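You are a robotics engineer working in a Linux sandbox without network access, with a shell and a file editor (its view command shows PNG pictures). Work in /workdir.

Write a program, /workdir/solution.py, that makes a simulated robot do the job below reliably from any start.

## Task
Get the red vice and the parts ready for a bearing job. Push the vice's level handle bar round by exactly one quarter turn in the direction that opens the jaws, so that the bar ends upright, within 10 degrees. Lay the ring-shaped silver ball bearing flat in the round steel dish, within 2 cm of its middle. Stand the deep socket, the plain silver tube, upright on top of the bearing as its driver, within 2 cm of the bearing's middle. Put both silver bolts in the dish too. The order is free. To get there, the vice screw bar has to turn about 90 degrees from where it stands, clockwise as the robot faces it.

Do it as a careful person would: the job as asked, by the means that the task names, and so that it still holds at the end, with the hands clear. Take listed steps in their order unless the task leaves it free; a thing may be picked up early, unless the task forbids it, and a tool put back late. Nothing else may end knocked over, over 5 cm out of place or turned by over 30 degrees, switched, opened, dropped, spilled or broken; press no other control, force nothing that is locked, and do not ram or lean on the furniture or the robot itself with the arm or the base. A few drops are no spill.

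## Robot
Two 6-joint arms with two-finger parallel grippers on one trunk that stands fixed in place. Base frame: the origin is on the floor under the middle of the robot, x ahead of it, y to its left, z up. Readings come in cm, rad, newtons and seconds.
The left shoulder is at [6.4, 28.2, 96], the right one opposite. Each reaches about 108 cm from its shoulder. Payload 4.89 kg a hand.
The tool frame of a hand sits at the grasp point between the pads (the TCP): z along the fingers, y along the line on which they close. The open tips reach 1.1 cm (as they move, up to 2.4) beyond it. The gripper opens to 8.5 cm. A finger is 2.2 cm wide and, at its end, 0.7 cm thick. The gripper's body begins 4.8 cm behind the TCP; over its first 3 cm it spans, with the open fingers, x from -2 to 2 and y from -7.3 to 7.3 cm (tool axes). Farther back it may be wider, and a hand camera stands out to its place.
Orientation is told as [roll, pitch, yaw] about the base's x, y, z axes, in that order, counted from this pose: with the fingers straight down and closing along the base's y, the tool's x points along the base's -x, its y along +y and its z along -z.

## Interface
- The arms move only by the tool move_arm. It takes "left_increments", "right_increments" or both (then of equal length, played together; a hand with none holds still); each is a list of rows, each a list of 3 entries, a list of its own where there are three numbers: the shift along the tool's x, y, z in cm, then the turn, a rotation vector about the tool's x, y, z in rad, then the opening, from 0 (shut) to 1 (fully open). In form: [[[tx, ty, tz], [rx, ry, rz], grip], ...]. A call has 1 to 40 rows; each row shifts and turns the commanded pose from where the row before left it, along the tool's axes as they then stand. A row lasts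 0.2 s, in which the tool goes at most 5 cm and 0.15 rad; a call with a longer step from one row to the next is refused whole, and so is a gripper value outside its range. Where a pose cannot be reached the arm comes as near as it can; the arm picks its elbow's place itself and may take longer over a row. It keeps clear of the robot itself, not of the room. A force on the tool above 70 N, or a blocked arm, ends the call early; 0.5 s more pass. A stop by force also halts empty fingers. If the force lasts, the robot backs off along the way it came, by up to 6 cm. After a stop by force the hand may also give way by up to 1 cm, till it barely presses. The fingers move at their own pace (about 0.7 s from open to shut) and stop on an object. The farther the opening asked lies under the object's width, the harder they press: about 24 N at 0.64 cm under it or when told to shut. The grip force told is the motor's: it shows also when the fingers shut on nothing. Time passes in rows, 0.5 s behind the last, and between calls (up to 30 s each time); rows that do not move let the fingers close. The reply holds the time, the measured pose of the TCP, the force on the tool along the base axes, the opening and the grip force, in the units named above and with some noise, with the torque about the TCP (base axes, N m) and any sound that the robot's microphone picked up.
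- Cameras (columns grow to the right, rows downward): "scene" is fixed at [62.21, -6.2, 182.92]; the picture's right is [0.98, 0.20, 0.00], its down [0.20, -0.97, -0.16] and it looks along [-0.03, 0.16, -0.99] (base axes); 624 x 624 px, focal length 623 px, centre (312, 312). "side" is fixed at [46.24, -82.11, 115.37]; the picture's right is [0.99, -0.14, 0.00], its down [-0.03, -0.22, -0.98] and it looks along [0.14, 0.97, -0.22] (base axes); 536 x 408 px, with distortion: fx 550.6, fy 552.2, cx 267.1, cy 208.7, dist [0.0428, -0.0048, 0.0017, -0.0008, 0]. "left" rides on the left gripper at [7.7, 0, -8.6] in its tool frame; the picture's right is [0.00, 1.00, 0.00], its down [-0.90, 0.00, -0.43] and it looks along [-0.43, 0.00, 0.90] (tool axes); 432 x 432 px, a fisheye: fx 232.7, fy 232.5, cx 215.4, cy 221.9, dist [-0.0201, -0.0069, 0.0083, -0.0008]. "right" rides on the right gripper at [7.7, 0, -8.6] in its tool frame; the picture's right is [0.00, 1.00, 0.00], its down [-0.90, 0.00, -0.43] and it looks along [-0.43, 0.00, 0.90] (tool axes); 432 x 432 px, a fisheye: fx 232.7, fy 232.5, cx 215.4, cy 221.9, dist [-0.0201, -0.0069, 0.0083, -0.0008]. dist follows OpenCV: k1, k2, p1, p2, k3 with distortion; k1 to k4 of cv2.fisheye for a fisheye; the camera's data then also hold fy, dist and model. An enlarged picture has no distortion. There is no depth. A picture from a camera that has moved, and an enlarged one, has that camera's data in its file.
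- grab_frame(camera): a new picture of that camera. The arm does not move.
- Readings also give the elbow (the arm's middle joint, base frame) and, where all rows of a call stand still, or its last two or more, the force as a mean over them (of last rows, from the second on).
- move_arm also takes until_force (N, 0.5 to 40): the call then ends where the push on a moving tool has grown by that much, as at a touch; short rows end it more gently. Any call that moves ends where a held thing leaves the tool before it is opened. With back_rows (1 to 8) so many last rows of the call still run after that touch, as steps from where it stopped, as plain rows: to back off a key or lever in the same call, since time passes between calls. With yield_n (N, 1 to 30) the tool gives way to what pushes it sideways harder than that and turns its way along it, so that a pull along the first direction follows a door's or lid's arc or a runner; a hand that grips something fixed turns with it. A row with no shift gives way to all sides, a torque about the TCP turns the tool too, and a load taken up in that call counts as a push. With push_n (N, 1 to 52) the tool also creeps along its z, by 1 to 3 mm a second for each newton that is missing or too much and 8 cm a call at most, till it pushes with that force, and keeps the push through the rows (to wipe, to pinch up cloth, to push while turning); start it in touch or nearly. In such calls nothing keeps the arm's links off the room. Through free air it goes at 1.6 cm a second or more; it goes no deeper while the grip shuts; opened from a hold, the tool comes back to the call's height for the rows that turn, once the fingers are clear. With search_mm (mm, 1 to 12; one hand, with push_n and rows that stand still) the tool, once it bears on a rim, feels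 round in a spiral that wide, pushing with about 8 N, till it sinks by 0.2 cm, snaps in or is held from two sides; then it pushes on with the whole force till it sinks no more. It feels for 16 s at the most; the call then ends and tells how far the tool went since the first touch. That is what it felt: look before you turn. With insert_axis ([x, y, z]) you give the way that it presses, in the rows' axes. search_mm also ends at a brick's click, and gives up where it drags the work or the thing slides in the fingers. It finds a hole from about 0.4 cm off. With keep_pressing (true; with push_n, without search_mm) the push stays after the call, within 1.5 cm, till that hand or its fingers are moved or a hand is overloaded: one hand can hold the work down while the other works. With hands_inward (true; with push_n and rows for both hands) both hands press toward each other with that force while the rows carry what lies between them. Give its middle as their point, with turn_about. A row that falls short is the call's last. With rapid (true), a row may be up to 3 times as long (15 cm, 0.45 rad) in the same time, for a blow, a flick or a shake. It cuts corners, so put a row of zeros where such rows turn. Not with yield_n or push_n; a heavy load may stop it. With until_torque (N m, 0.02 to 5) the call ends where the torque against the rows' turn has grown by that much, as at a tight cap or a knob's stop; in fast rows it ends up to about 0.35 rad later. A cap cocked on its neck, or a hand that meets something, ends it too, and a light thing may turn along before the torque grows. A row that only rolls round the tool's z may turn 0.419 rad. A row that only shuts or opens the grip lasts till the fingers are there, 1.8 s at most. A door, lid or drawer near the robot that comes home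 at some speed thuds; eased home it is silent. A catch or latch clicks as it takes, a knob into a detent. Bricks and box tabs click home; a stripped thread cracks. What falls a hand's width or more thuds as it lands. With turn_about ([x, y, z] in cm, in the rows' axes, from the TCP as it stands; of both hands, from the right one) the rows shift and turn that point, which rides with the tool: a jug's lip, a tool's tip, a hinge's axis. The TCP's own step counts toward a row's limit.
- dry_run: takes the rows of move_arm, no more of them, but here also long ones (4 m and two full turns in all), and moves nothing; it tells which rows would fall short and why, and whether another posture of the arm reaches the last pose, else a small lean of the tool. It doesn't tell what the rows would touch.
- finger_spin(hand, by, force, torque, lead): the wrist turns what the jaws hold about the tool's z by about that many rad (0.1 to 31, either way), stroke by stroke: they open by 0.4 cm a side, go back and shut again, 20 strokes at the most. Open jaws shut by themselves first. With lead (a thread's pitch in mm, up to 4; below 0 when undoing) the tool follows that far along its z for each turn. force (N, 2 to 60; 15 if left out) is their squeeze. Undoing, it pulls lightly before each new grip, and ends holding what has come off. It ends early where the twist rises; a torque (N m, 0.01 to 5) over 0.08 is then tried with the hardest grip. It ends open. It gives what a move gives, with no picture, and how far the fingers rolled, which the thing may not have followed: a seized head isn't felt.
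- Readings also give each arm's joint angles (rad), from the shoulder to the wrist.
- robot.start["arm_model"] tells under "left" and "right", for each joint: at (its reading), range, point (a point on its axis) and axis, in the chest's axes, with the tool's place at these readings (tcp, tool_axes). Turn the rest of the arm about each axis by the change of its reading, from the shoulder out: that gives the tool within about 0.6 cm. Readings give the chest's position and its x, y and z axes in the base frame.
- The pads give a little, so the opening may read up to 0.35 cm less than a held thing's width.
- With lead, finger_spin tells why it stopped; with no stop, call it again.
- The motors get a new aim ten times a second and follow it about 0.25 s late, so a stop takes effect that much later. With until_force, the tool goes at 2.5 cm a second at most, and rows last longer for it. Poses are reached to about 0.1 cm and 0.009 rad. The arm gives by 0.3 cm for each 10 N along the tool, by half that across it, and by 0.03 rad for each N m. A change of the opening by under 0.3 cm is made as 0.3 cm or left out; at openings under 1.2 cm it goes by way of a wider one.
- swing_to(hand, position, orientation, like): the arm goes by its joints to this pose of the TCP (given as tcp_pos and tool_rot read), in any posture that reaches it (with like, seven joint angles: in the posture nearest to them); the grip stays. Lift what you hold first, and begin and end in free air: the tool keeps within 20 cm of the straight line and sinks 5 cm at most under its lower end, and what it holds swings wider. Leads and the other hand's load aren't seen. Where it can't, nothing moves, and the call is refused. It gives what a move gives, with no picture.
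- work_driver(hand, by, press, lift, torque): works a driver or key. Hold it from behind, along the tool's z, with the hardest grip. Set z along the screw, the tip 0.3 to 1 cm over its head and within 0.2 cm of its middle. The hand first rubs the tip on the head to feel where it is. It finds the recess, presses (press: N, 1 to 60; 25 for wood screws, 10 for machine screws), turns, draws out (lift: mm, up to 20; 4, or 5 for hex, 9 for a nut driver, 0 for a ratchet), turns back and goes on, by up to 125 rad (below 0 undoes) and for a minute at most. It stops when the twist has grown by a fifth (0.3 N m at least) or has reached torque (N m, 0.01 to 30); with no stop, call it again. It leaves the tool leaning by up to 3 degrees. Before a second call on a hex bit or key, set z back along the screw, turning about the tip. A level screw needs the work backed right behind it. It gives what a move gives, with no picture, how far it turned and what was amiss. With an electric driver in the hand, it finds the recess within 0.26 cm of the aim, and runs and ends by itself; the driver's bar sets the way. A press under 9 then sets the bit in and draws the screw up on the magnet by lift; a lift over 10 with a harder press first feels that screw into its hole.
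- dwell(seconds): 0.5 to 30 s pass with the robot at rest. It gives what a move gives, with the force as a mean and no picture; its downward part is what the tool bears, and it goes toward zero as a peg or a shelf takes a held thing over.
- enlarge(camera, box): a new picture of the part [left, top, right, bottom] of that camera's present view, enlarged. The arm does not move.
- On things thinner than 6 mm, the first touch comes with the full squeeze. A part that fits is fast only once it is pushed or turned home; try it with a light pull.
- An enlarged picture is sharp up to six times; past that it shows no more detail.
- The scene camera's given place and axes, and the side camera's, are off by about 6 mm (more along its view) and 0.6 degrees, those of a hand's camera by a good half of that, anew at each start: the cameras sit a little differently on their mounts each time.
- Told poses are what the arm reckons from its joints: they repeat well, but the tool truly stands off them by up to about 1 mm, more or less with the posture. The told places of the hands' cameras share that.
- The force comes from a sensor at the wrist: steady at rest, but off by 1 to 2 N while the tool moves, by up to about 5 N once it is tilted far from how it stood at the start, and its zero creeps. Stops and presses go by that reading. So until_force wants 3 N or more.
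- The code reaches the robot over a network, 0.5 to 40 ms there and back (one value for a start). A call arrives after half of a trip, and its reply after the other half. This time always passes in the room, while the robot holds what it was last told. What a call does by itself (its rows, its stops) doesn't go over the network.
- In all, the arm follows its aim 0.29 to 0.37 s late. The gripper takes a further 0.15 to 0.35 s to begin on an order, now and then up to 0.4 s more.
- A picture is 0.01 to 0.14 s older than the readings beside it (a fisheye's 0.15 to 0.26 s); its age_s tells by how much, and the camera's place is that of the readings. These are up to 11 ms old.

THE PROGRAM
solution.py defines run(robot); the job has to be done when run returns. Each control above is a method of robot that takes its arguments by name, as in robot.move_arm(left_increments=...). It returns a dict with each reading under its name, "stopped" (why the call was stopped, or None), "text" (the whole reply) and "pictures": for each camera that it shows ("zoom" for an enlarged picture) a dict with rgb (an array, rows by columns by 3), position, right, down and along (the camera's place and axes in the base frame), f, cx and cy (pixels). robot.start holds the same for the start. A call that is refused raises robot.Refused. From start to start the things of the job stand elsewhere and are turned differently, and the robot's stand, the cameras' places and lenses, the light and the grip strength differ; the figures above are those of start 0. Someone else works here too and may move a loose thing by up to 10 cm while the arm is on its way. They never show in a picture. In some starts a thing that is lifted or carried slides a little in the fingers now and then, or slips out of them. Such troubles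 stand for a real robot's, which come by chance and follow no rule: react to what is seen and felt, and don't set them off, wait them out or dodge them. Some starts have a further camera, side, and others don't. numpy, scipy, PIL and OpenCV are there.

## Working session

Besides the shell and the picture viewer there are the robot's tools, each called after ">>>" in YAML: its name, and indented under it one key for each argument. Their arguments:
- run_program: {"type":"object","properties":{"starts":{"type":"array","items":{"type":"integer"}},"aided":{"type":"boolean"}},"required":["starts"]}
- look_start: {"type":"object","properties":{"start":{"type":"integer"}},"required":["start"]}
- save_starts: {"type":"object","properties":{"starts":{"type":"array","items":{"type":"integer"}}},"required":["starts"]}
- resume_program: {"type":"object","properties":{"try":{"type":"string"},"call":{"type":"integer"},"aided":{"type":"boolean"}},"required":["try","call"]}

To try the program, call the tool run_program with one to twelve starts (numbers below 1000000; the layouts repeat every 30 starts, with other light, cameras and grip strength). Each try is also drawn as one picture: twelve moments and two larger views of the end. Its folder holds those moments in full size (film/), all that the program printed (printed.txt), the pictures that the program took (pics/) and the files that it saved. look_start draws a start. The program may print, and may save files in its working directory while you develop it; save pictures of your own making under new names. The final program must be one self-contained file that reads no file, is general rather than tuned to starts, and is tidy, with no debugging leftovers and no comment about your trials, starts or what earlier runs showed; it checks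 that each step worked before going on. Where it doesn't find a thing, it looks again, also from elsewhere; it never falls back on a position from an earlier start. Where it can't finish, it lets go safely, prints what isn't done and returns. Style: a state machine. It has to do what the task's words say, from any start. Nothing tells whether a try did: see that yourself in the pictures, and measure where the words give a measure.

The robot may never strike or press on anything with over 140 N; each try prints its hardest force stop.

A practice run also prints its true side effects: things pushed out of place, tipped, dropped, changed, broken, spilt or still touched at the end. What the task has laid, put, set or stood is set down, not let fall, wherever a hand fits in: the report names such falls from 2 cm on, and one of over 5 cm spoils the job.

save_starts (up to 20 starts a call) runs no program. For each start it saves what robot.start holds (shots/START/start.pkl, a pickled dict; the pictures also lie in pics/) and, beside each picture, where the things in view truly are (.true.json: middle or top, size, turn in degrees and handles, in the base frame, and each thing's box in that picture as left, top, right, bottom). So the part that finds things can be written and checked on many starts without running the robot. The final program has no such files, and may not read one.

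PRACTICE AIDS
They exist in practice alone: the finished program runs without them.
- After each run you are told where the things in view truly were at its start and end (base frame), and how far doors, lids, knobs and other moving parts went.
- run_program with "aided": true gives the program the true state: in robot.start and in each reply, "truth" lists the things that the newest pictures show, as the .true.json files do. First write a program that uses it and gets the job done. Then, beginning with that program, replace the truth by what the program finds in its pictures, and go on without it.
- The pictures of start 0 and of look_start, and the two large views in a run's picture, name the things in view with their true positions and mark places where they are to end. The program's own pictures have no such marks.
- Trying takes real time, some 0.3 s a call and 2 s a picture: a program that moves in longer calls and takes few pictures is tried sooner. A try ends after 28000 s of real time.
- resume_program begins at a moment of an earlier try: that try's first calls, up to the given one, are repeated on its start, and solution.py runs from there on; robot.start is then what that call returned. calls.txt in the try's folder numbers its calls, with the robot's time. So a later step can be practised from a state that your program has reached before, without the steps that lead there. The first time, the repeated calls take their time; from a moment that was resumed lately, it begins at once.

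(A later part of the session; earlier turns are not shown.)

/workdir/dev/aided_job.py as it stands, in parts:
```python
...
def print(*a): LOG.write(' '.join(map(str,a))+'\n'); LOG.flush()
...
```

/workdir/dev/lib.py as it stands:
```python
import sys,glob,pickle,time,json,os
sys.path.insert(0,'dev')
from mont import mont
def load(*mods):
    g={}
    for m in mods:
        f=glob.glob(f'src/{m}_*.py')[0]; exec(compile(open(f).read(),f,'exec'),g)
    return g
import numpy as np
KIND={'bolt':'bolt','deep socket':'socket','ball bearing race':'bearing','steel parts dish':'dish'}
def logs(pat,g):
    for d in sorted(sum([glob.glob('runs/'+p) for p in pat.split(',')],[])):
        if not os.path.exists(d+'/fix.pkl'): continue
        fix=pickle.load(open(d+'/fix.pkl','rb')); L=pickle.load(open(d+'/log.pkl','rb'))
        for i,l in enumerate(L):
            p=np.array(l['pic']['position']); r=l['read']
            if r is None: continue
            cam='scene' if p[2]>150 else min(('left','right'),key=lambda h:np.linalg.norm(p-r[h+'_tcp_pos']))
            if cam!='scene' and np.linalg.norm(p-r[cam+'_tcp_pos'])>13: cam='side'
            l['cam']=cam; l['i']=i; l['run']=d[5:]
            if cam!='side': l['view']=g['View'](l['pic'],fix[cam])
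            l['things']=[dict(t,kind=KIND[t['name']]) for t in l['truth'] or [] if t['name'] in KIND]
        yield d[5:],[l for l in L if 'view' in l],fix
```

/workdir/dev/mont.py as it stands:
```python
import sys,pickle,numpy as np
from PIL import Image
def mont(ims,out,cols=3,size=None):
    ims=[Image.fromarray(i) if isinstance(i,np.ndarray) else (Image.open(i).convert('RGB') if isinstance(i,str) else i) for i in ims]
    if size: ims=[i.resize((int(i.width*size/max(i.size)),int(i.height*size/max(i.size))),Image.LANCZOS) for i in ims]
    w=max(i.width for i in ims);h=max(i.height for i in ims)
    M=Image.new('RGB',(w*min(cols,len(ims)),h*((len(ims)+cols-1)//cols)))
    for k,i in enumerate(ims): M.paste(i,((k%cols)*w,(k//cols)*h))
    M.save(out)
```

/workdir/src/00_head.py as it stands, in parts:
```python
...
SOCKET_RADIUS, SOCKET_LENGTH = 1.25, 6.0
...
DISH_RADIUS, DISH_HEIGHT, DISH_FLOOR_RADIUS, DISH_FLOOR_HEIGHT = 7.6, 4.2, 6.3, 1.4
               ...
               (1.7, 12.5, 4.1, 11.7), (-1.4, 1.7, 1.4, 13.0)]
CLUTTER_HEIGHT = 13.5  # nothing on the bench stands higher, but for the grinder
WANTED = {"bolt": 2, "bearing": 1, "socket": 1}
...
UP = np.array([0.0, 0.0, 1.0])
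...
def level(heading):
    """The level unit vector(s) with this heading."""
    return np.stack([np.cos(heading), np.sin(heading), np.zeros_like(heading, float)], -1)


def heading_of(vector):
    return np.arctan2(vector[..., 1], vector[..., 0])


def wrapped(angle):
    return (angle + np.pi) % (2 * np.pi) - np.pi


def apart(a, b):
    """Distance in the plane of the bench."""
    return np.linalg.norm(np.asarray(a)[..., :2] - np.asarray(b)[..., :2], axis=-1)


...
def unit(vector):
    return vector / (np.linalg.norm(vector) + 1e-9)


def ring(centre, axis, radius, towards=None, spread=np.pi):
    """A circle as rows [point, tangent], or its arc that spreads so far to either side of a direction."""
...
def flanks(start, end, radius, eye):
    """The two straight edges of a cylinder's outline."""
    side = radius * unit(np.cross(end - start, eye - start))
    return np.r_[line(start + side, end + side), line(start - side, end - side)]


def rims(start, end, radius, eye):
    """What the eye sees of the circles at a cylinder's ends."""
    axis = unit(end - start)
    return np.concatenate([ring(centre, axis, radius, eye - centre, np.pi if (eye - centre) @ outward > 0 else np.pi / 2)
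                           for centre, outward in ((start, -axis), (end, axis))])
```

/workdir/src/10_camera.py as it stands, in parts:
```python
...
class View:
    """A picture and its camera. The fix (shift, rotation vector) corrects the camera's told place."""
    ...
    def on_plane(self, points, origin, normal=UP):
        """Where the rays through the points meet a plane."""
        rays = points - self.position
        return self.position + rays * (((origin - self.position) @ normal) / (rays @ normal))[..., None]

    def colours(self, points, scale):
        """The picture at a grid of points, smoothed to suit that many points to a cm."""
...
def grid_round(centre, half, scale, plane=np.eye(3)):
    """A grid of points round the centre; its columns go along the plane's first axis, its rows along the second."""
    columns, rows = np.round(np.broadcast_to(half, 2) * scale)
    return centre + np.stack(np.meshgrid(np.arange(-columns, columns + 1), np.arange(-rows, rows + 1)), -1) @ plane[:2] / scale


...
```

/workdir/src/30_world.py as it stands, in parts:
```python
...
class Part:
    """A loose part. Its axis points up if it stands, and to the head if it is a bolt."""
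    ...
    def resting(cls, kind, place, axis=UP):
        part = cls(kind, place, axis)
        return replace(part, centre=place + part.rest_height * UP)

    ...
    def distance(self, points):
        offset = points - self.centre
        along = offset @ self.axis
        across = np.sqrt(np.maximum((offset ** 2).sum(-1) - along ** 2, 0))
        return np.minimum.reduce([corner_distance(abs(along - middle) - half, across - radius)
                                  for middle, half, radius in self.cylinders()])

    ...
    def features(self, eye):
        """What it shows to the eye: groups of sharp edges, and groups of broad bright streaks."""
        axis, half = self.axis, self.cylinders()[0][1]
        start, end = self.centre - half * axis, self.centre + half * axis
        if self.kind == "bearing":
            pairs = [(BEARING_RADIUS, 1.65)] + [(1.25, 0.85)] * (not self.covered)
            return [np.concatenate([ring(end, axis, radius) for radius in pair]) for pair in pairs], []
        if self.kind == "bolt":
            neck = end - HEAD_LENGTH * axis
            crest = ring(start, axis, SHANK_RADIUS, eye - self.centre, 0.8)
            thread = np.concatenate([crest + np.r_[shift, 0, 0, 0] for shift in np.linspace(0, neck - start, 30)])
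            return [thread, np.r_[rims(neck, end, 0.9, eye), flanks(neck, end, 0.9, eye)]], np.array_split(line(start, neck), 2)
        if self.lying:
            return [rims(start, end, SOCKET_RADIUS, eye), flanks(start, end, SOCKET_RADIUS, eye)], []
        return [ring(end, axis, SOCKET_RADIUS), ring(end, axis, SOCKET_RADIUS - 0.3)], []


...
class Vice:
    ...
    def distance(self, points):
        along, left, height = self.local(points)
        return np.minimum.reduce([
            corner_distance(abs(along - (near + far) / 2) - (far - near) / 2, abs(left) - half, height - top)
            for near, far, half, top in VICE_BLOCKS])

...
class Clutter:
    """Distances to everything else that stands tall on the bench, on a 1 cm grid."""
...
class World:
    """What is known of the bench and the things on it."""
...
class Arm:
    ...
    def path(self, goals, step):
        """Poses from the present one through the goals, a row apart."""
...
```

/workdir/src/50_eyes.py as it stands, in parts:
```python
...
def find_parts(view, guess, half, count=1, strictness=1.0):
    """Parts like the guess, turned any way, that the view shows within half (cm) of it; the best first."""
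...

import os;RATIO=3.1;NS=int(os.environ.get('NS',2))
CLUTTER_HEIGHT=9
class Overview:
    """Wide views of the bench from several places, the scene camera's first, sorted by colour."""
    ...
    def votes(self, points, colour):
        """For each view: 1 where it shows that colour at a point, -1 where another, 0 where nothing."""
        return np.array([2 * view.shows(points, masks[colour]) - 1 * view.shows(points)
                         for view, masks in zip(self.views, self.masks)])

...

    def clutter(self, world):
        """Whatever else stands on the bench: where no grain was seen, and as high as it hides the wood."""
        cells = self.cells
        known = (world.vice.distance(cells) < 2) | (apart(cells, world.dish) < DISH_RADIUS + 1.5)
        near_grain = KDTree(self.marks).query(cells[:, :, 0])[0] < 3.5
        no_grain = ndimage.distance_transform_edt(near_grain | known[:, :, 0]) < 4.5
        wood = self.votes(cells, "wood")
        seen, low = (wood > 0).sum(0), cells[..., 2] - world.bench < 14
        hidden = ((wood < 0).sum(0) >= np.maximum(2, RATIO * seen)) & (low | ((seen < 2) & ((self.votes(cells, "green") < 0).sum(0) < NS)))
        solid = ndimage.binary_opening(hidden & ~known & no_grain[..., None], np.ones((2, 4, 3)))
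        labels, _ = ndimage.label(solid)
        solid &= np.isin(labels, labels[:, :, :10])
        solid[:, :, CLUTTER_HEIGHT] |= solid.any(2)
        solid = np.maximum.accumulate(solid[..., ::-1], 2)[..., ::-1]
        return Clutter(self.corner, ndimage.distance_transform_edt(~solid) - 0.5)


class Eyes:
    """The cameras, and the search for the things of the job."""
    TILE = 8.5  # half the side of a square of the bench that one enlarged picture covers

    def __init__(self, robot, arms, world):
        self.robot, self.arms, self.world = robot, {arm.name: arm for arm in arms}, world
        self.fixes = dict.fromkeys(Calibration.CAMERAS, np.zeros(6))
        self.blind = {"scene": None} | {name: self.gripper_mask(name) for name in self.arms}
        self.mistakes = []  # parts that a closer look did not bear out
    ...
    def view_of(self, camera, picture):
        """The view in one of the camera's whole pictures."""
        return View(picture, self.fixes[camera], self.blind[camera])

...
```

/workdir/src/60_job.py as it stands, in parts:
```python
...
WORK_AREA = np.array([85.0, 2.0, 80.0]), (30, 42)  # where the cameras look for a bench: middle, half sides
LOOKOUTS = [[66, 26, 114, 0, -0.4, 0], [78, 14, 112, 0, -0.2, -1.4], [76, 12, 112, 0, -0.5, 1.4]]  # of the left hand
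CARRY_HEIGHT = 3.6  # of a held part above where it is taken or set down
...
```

View /tmp/c.png

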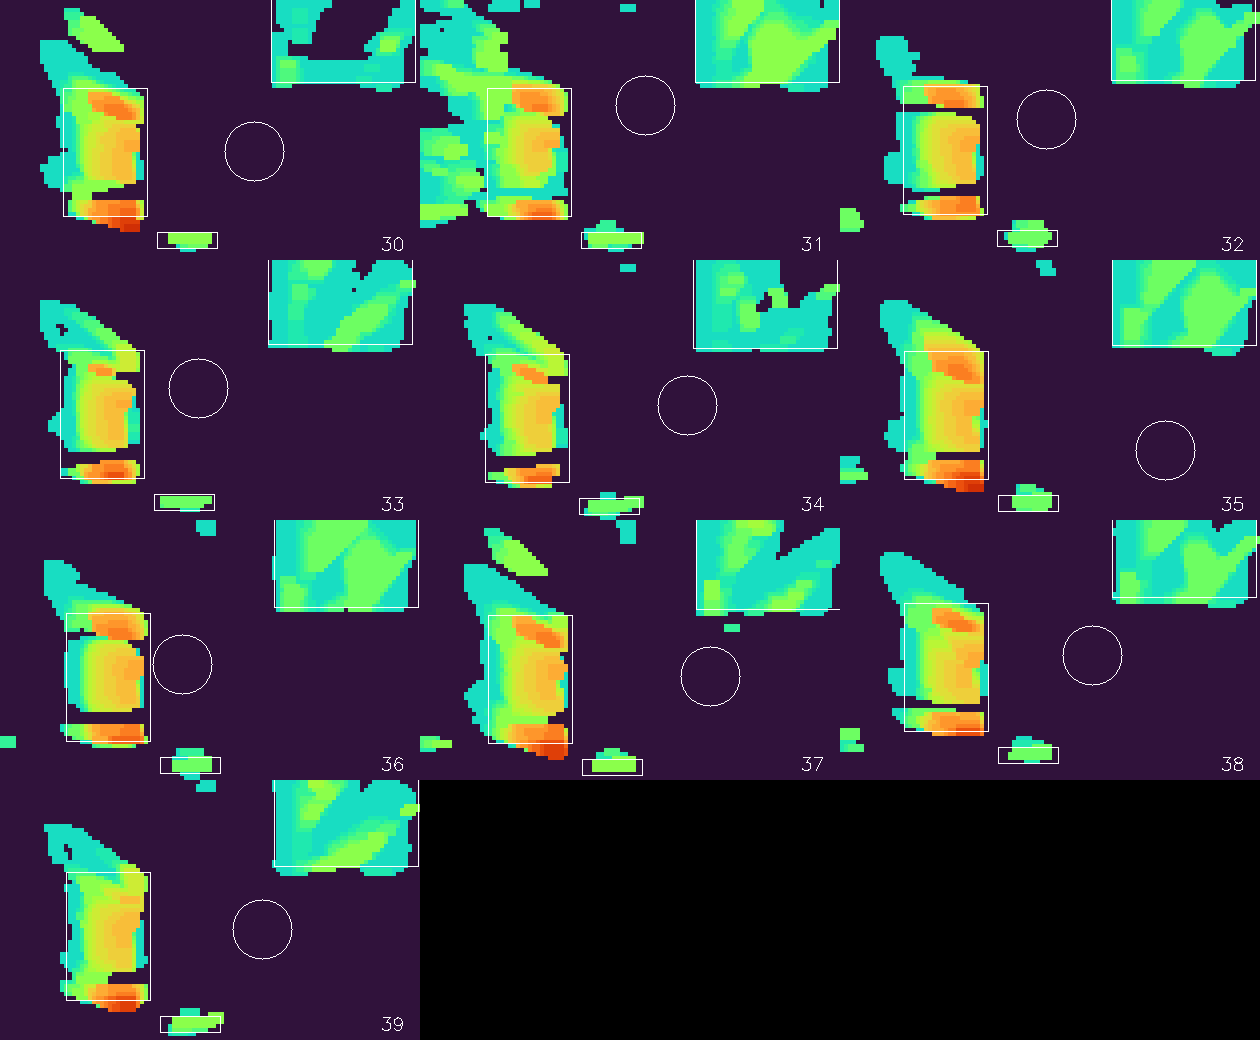

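```bash
cd /workdir; python - <<'E'
s=open('src/50_eyes.py').read()
s=s.replace("import os;RATIO=3.1;NS=int(os.environ.get('NS',2))\nCLUTTER_HEIGHT=9\n","")
a=s.index('    def clutter(self, world):'); b=s.index('class Eyes:')
s=s[:a]+'''    def clutter(self, world):
        """Whatever else stands on the bench: it is where no grain was seen, and hides the wood from most views."""
        cells, height = self.cells, self.cells[..., 2] - world.bench
        known = (world.vice.distance(cells) < 2) | (apart(cells, world.dish) < DISH_RADIUS + 1.5)
        near_grain = KDTree(self.marks).query(cells[:, :, 0])[0] < 3.5
        no_grain = ndimage.distance_transform_edt(near_grain | known[:, :, 0]) < 4.5
        wood, green = self.votes(cells, "wood"), self.votes(cells, "green")
        low = (height < CLUTTER_HEIGHTS[1]) & ((wood < 0).sum(0) > np.maximum(1, 3 * (wood > 0).sum(0)))
        grinder = (green > 0).any(0) & (green >= 0).all(0)
        solid = ndimage.binary_opening((low | grinder) & ~known & no_grain[..., None], np.ones((2, 4, 3)))
        labels, _ = ndimage.label(solid)
        solid &= (np.bincount(labels.ravel())[labels] > 80) & np.isin(labels, labels[height < CLUTTER_HEIGHTS[0]])
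        solid |= solid.any(2, keepdims=True) & (height < CLUTTER_HEIGHTS[0])
        solid = np.maximum.accumulate(solid[..., ::-1], 2)[..., ::-1]
        return Clutter(self.corner, ndimage.distance_transform_edt(~solid) - 0.5)


'''+s[b:]
open('src/50_eyes.py','w').write(s)
s=open('src/00_head.py').read()
s=s.replace("CLUTTER_HEIGHT = 13.5  # nothing on the bench stands higher, but for the grinder","CLUTTER_HEIGHTS = (9.5, 14.5)  # least and most that is assumed of other things; only the grinder stands higher")
open('src/00_head.py','w').write(s)
s=open('src/60_job.py').read()
s=s.replace("LOOKOUTS = [[66, 26, 114, 0, -0.4, 0], [78, 14, 112, 0, -0.2, -1.4], [76, 12, 112, 0, -0.5, 1.4]]  # of the left hand",
"""LOOKOUTS = [[66, 26, 114, 0, -0.4, 0], [78, 14, 112, 0, -0.2, -1.4],  # poses of the left hand, mirrored for the right
            [76, 12, 112, 0, -0.5, 1.4], [70, 42, 117, 0, -0.4, 0]]""")
open('src/60_job.py','w').write(s)
E
python dev/t21.py '010_*' '(5,10,)'
cat > dev/t22.py <<'E'
import sys; sys.path.insert(0,'dev')
from lib import *
g=load('00','10','30','50'); globals().update(g)
old=Part.features
def variant(v):
    def features(self,eye):
        if not(self.kind=='socket' and self.lying) or v==0: return old(self,eye)
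        axis=self.axis; start,end=self.centre-3*axis,self.centre+3*axis
        ends=[ring(c,axis,SOCKET_RADIUS,eye-c,np.pi/2.4) for c in (start,end)]
        fl=flanks(start,end,SOCKET_RADIUS,eye)
        sides=[fl[:len(fl)//2],fl[len(fl)//2:]]
        inner=np.concatenate([flanks(start,end,r,eye) for r in (0.3,0.6,0.9)])
        if v==1: return ends+[fl],[]
        if v==2: return ends+sides,[]
        if v==3: return ends+[fl,inner],[]
        if v==4: return ends+sides+[inner],[]
    Part.features=features
data=[]
for r in sorted(glob.glob('runs/010_*'))+['runs/009_start11']:
    P=pickle.load(open(f'{r}/pics.pkl','rb'))
    if '009' in r: P=[p for p in P if p['name']=='survey_scene'][:12]
    for i,p in enumerate(P):
        if p['name'].split('_')[0] in('lying','tiles','survey') and 'model' not in p['pic'] or '009' in r:
            s=[t for t in p['truth'] or [] if t['name']=='deep socket' and t['centre'][2]<82]
            data.append((r[-2:],i,p,View(p['pic'],p['fix']),s[0] if s else None))
for v in map(int,sys.argv[1:]):
    variant(v); T=[];H=[];F=[]
    for r,i,p,view,s in data:
        c=view.on_plane(view.position+view.axes.T@np.array([(view.rgb.shape[1]/2-p['pic']['cx'])/p['pic']['f'],(view.rgb.shape[0]/2-p['pic']['cy'])/p['pic']['f'],1]),np.array([0,0,80.]))
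        hand=p['cam']!='scene'
        if hand:
            if not s: continue
            c=np.r_[s['centre'][:2],80]+[.3,.4,0]
        found=find_parts(view,Part.resting('socket',c,level(0)),2 if hand else 9,3,.3)
        true=[f for f in found if s and apart(f.centre,s['centre'])<1.2]
        if s and (hand or abs(np.array(s['centre'])-c)[:2].max()<8):
            (H if hand else T).append((round(float(true[0].score),2),r,i,round(float(apart(true[0].centre,s['centre'])),2),int(np.degrees(wrapped(2*(heading_of(true[0].axis)-np.radians(s['yaw'])))/2))) if true else (0,r,i))
        F+=[(round(float(f.score),2),r,i,np.round(f.centre[:2]).tolist()) for f in found if not s or apart(f.centre,s['centre'])>4]
    print('variant',v,'\n scene',sorted(T)[:8],len(T),'\n hand',sorted(H)[:10],len(H),'maxerr',max(h[3] for h in H if h[0]),'\n false',sorted(F)[::-1][:6])
E
(python dev/t22.py 0 1 2 > /tmp/a.txt & python dev/t22.py 3 4 > /tmp/b.txt; wait); cat /tmp/a.txt /tmp/b.txt
```

```text
30 wheel top 25 motor 21 far 23 1.2s
31 wheel top 24 motor 20 far 23 0.8s
32 wheel top 24 motor 22 far 24 0.8s
33 wheel top 24 motor 21 far 24 0.8s
34 wheel top 24 motor 21 far 23 0.7s
35 wheel top 24 motor 21 far 23 0.8s
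36 wheel top 24 motor 22 far 23 0.9s
37 wheel top 24 motor 21 far 23 0.8s
38 wheel top 23 motor 21 far 23 0.9s
39 wheel top 24 motor 21 far 24 0.8s
variant 0 
 scene [(0.39, '38', 31, 0.14, -90), (0.41, '37', 24, 0.05, -89), (0.46, '35', 24, 0.14, -90), (0.52, '38', 24, 0.15, -90), (0.53, '35', 25, 0.16, -90), (0.54, '32', 24, 0.18, -88), (0.55, '32', 26, 0.18, -88), (0.56, '30', 25, 0.14, -90)] 19 
 hand [(0.18, '37', 22, 0.3, -85), (0.22, '37', 21, 0.15, -89), (0.35, '37', 23, 0.05, -89), (0.38, '38', 21, 0.07, -90), (0.39, '38', 22, 0.11, -90), (0.39, '38', 23, 0.05, -90), (0.43, '39', 22, 0.22, -89), (0.45, '39', 23, 0.21, -89), (0.47, '36', 21, 0.11, 85), (0.48, '33', 22, 0.16, -89)] 27 maxerr 0.34 
 false [(0.67, '37', 29, [63.0, 41.0]), (0.61, '37', 26, [63.0, 0.0]), (0.6, '37', 27, [63.0, 0.0]), (0.58, '37', 25, [63.0, -27.0]), (0.57, '37', 29, [67.0, 30.0]), (0.55, '37', 26, [63.0, -5.0])]
variant 1 
 scene [(0.34, '37', 24, 0.05, 88), (0.42, '38', 31, 0.14, -90), (0.52, '38', 24, 0.15, -90), (0.53, '35', 25, 0.16, -90), (0.55, '35', 24, 0.14, -90), (0.55, '39', 24, 0.22, -89), (0.57, '30', 25, 0.14, -90), (0.58, '33', 24, 0.03, -89)] 19 
 hand [(0, '37', 21), (0.17, '37', 22, 0.92, -75), (0.33, '37', 23, 0.1, -89), (0.37, '35', 23, 0.2, -90), (0.4, '38', 21, 0.05, 89), (0.4, '38', 23, 0.07, -90), (0.4, '39', 23, 0.22, -89), (0.44, '36', 21, 0.18, 85), (0.46, '38', 22, 0.11, -90), (0.47, '32', 21, 0.36, 88)] 27 maxerr 0.92 
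 false [(0.62, '37', 29, [67.0, 30.0]), (0.56, '36', 29, [65.0, 29.0]), (0.55, '38', 29, [66.0, 32.0]), (0.55, '36', 28, [65.0, 29.0]), (0.52, '31', 29, [66.0, 27.0]), (0.52, '31', 28, [65.0, 27.0])]
variant 2 
 scene [(0.39, '37', 24, 0.05, 88), (0.4, '38', 31, 0.14, -90), (0.53, '38', 24, 0.15, -90), (0.54, '33', 24, 0.07, -89), (0.54, '33', 26, 0.05, -89), (0.54, '39', 24, 0.26, -89), (0.55, '35', 25, 0.16, -90), (0.55, '36', 26, 0.11, 88)] 19 
 hand [(0, '37', 21), (0, '37', 22), (0.27, '37', 23, 0.11, -89), (0.38, '38', 21, 0.05, -90), (0.4, '38', 23, 0.07, -90), (0.42, '39', 23, 0.22, -89), (0.43, '35', 23, 0.2, -90), (0.43, '36', 21, 0.18, 85), (0.43, '38', 22, 0.11, -90), (0.45, '39', 22, 0.22, -89)] 27 maxerr 0.38 
 false [(0.6, '37', 29, [67.0, 30.0]), (0.57, '38', 29, [66.0, 32.0]), (0.55, '31', 29, [65.0, 27.0]), (0.55, '31', 28, [65.0, 27.0]), (0.52, '36', 29, [65.0, 29.0]), (0.52, '36', 28, [65.0, 29.0])]
variant 3 
 scene [(0.22, '37', 24, 0.03, 88), (0.29, '37', 30, 0.17, -89), (0.35, '35', 24, 0.23, -90), (0.37, '35', 25, 0.16, -90), (0.41, '39', 26, 0.18, -89), (0.42, '39', 24, 0.22, -89), (0.43, '32', 26, 0.29, -88), (0.43, '38', 31, 0.16, -90)] 19 
 hand [(0, '37', 21), (0.18, '37', 22, 0.97, -75), (0.21, '37', 23, 0.22, -89), (0.24, '39', 23, 0.25, -89), (0.27, '38', 23, 0.05, -90), (0.29, '36', 21, 0.22, 85), (0.32, '39', 22, 0.25, -89), (0.33, '38', 22, 0.07, -90), (0.34, '32', 21, 0.38, 88), (0.34, '32', 22, 0.39, 88)] 27 maxerr 0.97 
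 false [(0.39, '31', 29, [63.0, 43.0]), (0.38, '37', 29, [67.0, 30.0]), (0.36, '38', 28, [55.0, 17.0]), (0.34, '38', 29, [66.0, 31.0]), (0.33, '34', 29, [64.0, 28.0]), (0.33, '31', 29, [63.0, 41.0])]
variant 4 
 scene [(0.27, '37', 24, 0.03, 88), (0.3, '37', 30, 0.12, 88), (0.4, '35', 24, 0.16, -90), (0.4, '35', 25, 0.16, -90), (0.41, '38', 31, 0.16, -90), (0.43, '32', 26, 0.24, -88), (0.43, '39', 24, 0.22, -89), (0.43, '39', 26, 0.23, -89)] 19 
 hand [(0, '37', 21), (0, '37', 22), (0.19, '37', 23, 0.16, -89), (0.28, '39', 23, 0.25, -89), (0.29, '38', 23, 0.07, -90), (0.32, '36', 21, 0.25, 85), (0.33, '38', 22, 0.07, -90), (0.33, '39', 22, 0.27, -89), (0.34, '32', 22, 0.36, 88), (0.36, '34', 23, 0.22, 88)] 27 maxerr 0.4 
 false [(0.41, '37', 29, [67.0, 30.0]), (0.37, '38', 29, [66.0, 31.0]), (0.36, '34', 29, [64.0, 28.0]), (0.36, '31', 29, [65.0, 27.0]), (0.36, '31', 28, [65.0, 27.0]), (0.32, '37', 29, [59.0, 28.0])]
```

View /tmp/c.png

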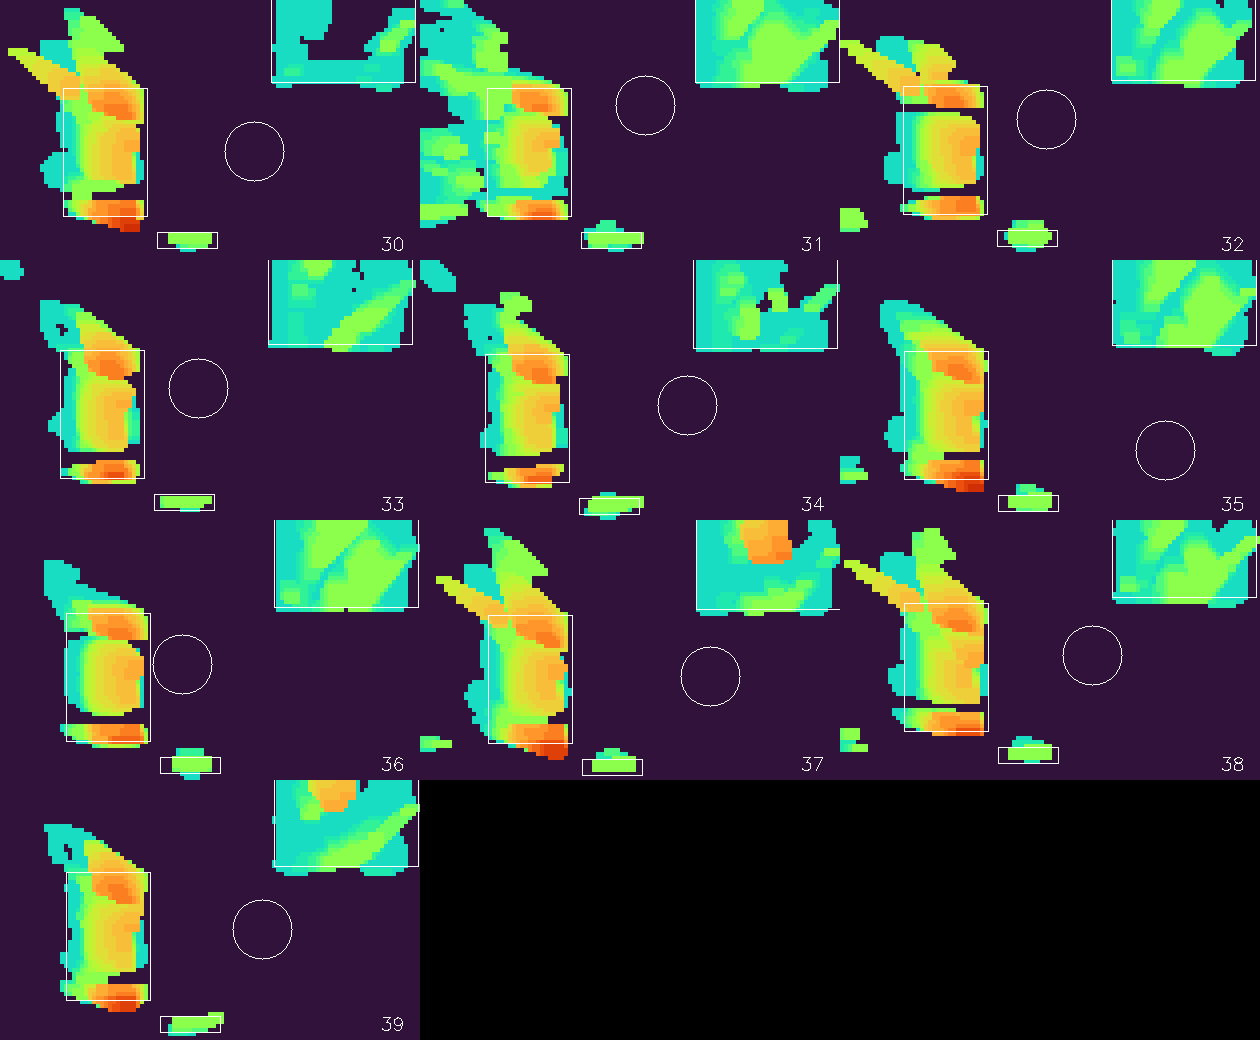

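```bash
cd /workdir; python - <<'E'
import sys; sys.path.insert(0,'dev')
from lib import *
ims=[]
for s,idx in ((37,(21,22,23,24,26)),(38,(21,22,23,24,31)),(35,(21,22,23,24,25))):
    P=pickle.load(open(f'runs/010_start{s}/pics.pkl','rb'))
    ims+=[P[i]['pic']['rgb'] for i in idx]
mont(ims,'/tmp/l.png',5,340)
E
```

```text
(no output)
```

View /tmp/l.png

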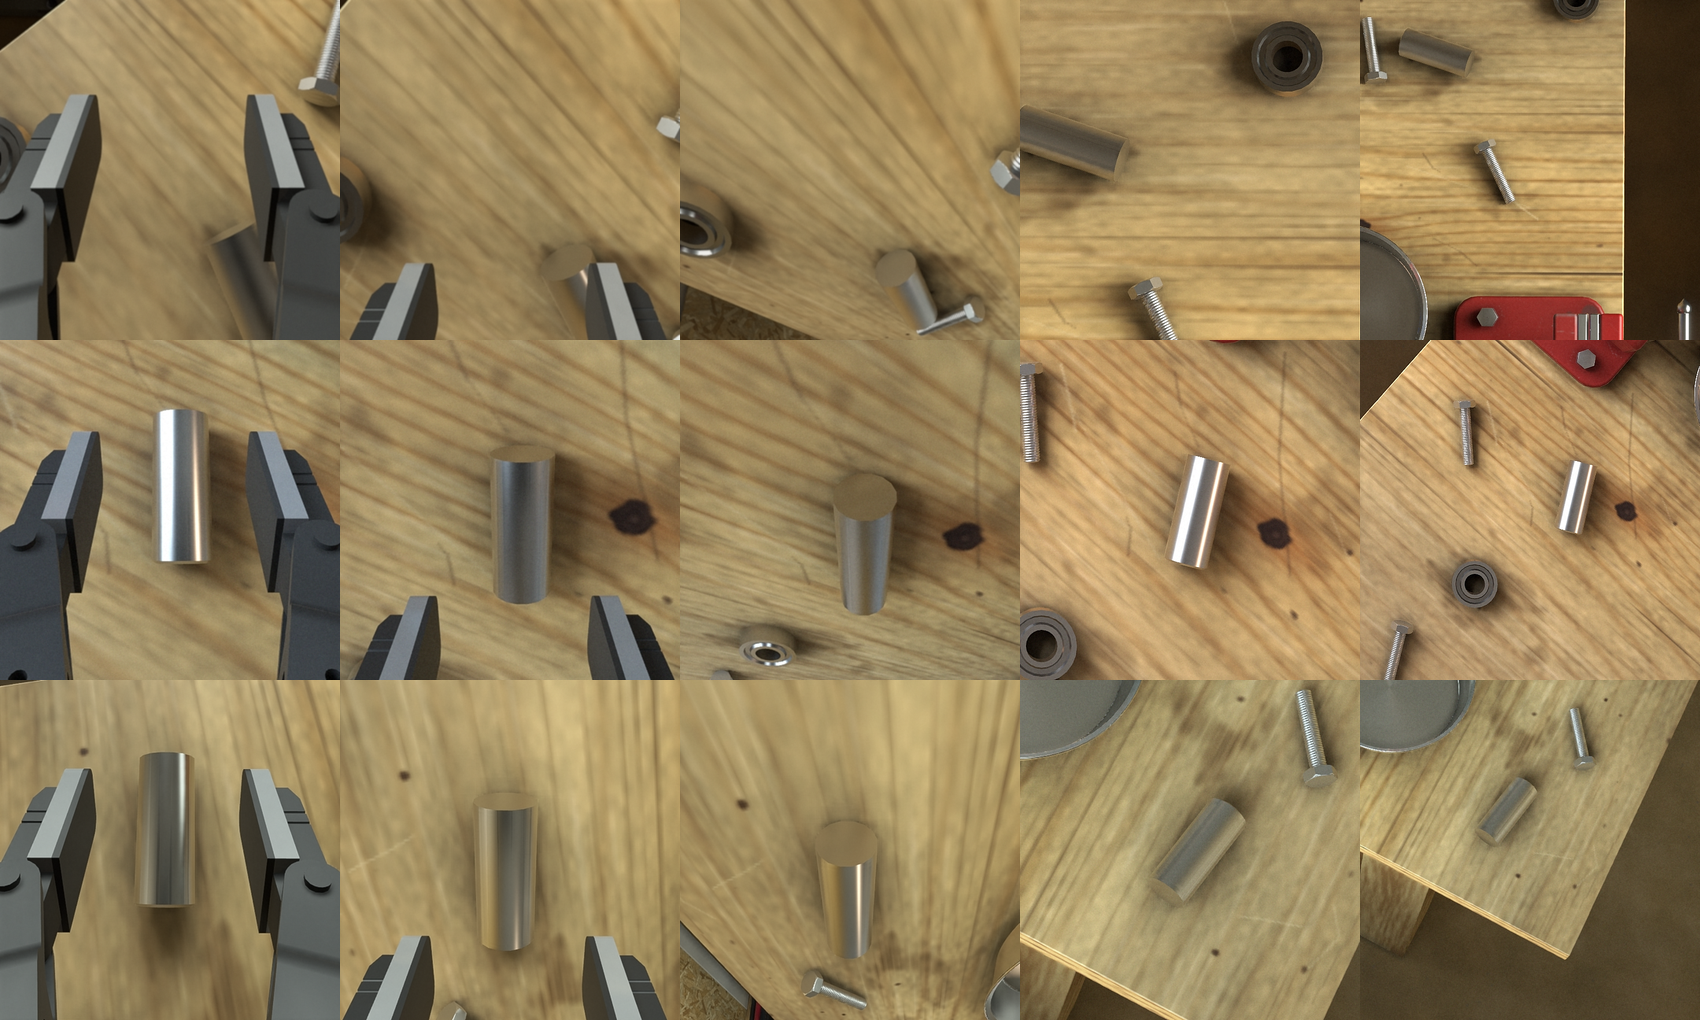

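```bash
cd /workdir; python - <<'E'
s=open('src/30_world.py').read()
s=s.replace('''            return [rims(start, end, SOCKET_RADIUS, eye), flanks(start, end, SOCKET_RADIUS, eye)], []
''','''            ends = [ring(centre, axis, SOCKET_RADIUS, eye - centre, 1.3) for centre in (start, end)]
            return ends + np.split(flanks(start, end, SOCKET_RADIUS, eye), 2), []
''')
open('src/30_world.py','w').write(s)
E
cat > dev/t23.py <<'E'
import sys; sys.path.insert(0,'dev')
from lib import *
g=load('00','10','30','50'); globals().update(g)
F=[];T=[]
for r in sorted(glob.glob('runs/010_*'))+['runs/009_start11']:
    s_=int(r.split('start')[1])
    W=pickle.load(open(f'{r}/world.pkl','rb')); P=pickle.load(open(f'{r}/pics.pkl','rb'))
    tr={t['name']:t for p in P[::-1] for t in p['truth'] or []}
    vy=tr['vice screw bar']['centre'][1]; dish=np.array(tr['steel parts dish']['centre']); vice=Vice(np.array([54.8,vy,84.6]),0.)
    class R: start=pickle.load(open(f'shots/{s_%10}/start.pkl','rb'))
    class A:
        def __init__(s,n): s.name=n
    E=Eyes(R,[A('left'),A('right')],None); E.fixes=W['fixes']
    w=World(); w.vice=vice; w.dish=dish; w.bench=80
    w.clutter=Overview([E.view_of(*sh) for sh in W['shots']],W['marks']).clutter(w)
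    if '009' in r: P=[p for p in P if p['name']=='survey_scene'][:12]
    for i,p in enumerate(P):
        if p['name'].split('_')[0] in('lying','tiles','survey') and 'model' not in p['pic'] or '009' in r:
            s=[t for t in p['truth'] or [] if t['name']=='deep socket' and t['centre'][2]<82]; s=s[0] if s else None
            view=View(p['pic'],p['fix'])
            if p['cam']!='scene':
                if not s: continue
                for f in find_parts(view,Part.resting('socket',np.r_[s['centre'][:2],80],level(0)),2,1,.6):
                    ax=f.axis*np.sign(f.axis@(view.position-f.centre)); end=f.centre+3*ax
                    face=unit(view.position-end)@ax
                    plane=np.array([np.cross(UP,ax),UP,ax])
                    b=np.median(view.colours(grid_round(end,0.5,10,plane),10).sum(2)); ref=np.median(view.colours(grid_round(f.centre-1.25*UP,5,4),4).sum(2))
                    if face>.15: print(s_,i,'face %.2f ratio %.2f score %.2f'%(face,b/ref,f.score))
                continue
            c=view.on_plane(view.position+view.axes.T@np.array([(view.rgb.shape[1]/2-p['pic']['cx'])/p['pic']['f'],(view.rgb.shape[0]/2-p['pic']['cy'])/p['pic']['f'],1]),np.array([0,0,80.]))
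            for f in find_parts(view,Part.resting('socket',c,level(0)),9,5,.5):
                ray=f.centre+np.outer(np.arange(0,25),unit(view.position-f.centre))
                gap=min(w.vice.distance(ray).min()+1,w.clutter.distance(ray).min())
                (T if s and apart(f.centre,s['centre'])<1.2 else F).append((round(float(f.score),2),s_,i,np.round(f.centre[:2]).tolist(),round(float(gap),1)))
print(sorted(T)[:4]); print(*sorted([f for f in F if f[-1]>1])[::-1][:14],sep='\n')
E
python dev/t23.py
```

```text
Traceback (most recent call last):
  File "/workdir/dev/t23.py", line 23, in <module>
    for f in find_parts(view,Part.resting('socket',np.r_[s['centre'][:2],80],level(0)),2,1,.6):
             ~~~~~~~~~~^^^^^^^^^^^^^^^^^^^^^^^^^^^^^^^^^^^^^^^^^^^^^^^^^^^^^^^^^^^^^^^^^^^^^^^
  File "src/50_eyes.py", line 62, in find_parts
    rough = search(view, turned(guess, np.arange(0, 360 if guess.kind == "bolt" else 180, 10)), half, count)
  File "src/50_eyes.py", line 19, in search
    features = [guess.features(view.position) for guess in guesses]
                ~~~~~~~~~~~~~~^^^^^^^^^^^^^^^
  File "src/30_world.py", line 79, in features
    return ends + np.split(flanks(start, end, SOCKET_RADIUS, eye), 2), []
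                  ~~~~~~~~^^^^^^^^^^^^^^^^^^^^^^^^^^^^^^^^^^^^^^^^^^^
ValueError: array split does not result in an equal division
```

```bash
cd /workdir; sed -i 's/ends + np.split(flanks/ends + np.array_split(flanks/' src/30_world.py; python dev/t23.py
```

```text
30 21 face 0.76 ratio 0.21 score 0.60
30 22 face 0.27 ratio 0.29 score 0.50
32 21 face 0.74 ratio 0.23 score 0.48
32 22 face 0.25 ratio 0.26 score 0.50
33 22 face 0.25 ratio 0.88 score 0.53
33 23 face 0.63 ratio 0.87 score 0.57
34 22 face 0.26 ratio 0.93 score 0.54
34 23 face 0.63 ratio 0.96 score 0.51
35 22 face 0.27 ratio 0.88 score 0.56
35 23 face 0.63 ratio 0.85 score 0.43
36 21 face 0.74 ratio 0.23 score 0.43
36 22 face 0.25 ratio 0.29 score 0.54
37 23 face 0.76 ratio 0.92 score 0.27
38 22 face 0.26 ratio 0.90 score 0.43
38 23 face 0.63 ratio 0.82 score 0.41
39 22 face 0.26 ratio 0.87 score 0.45
39 23 face 0.61 ratio 0.84 score 0.42
[(0.23, 37, 26, [76.0, -17.0], 22.0), (0.23, 38, 36, [79.0, -5.0], 11.0), (0.39, 37, 24, [76.0, -18.0], 22.3), (0.4, 38, 31, [79.0, -5.0], 11.0)]
(0.6, 37, 29, [67.0, 30.0], 1.1)
(0.42, 30, 29, [65.0, 30.0], 1.5)
(0.37, 34, 27, [64.0, -5.0], 5.7)
(0.37, 30, 28, [65.0, 30.0], 1.5)
(0.36, 37, 27, [76.0, 5.0], 2.7)
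(0.35, 33, 33, [79.0, 23.0], 10.1)
(0.35, 31, 27, [61.0, -1.0], 1.5)
(0.34, 37, 32, [76.0, 5.0], 2.5)
(0.34, 37, 25, [63.0, -23.0], 24.6)
(0.34, 34, 26, [64.0, -5.0], 5.7)
(0.33, 30, 26, [63.0, -8.0], 11.4)
(0.32, 32, 29, [67.0, 29.0], 1.4)
(0.31, 36, 27, [65.0, 3.0], 2.1)
(0.31, 34, 30, [86.0, -31.0], 14.2)
```

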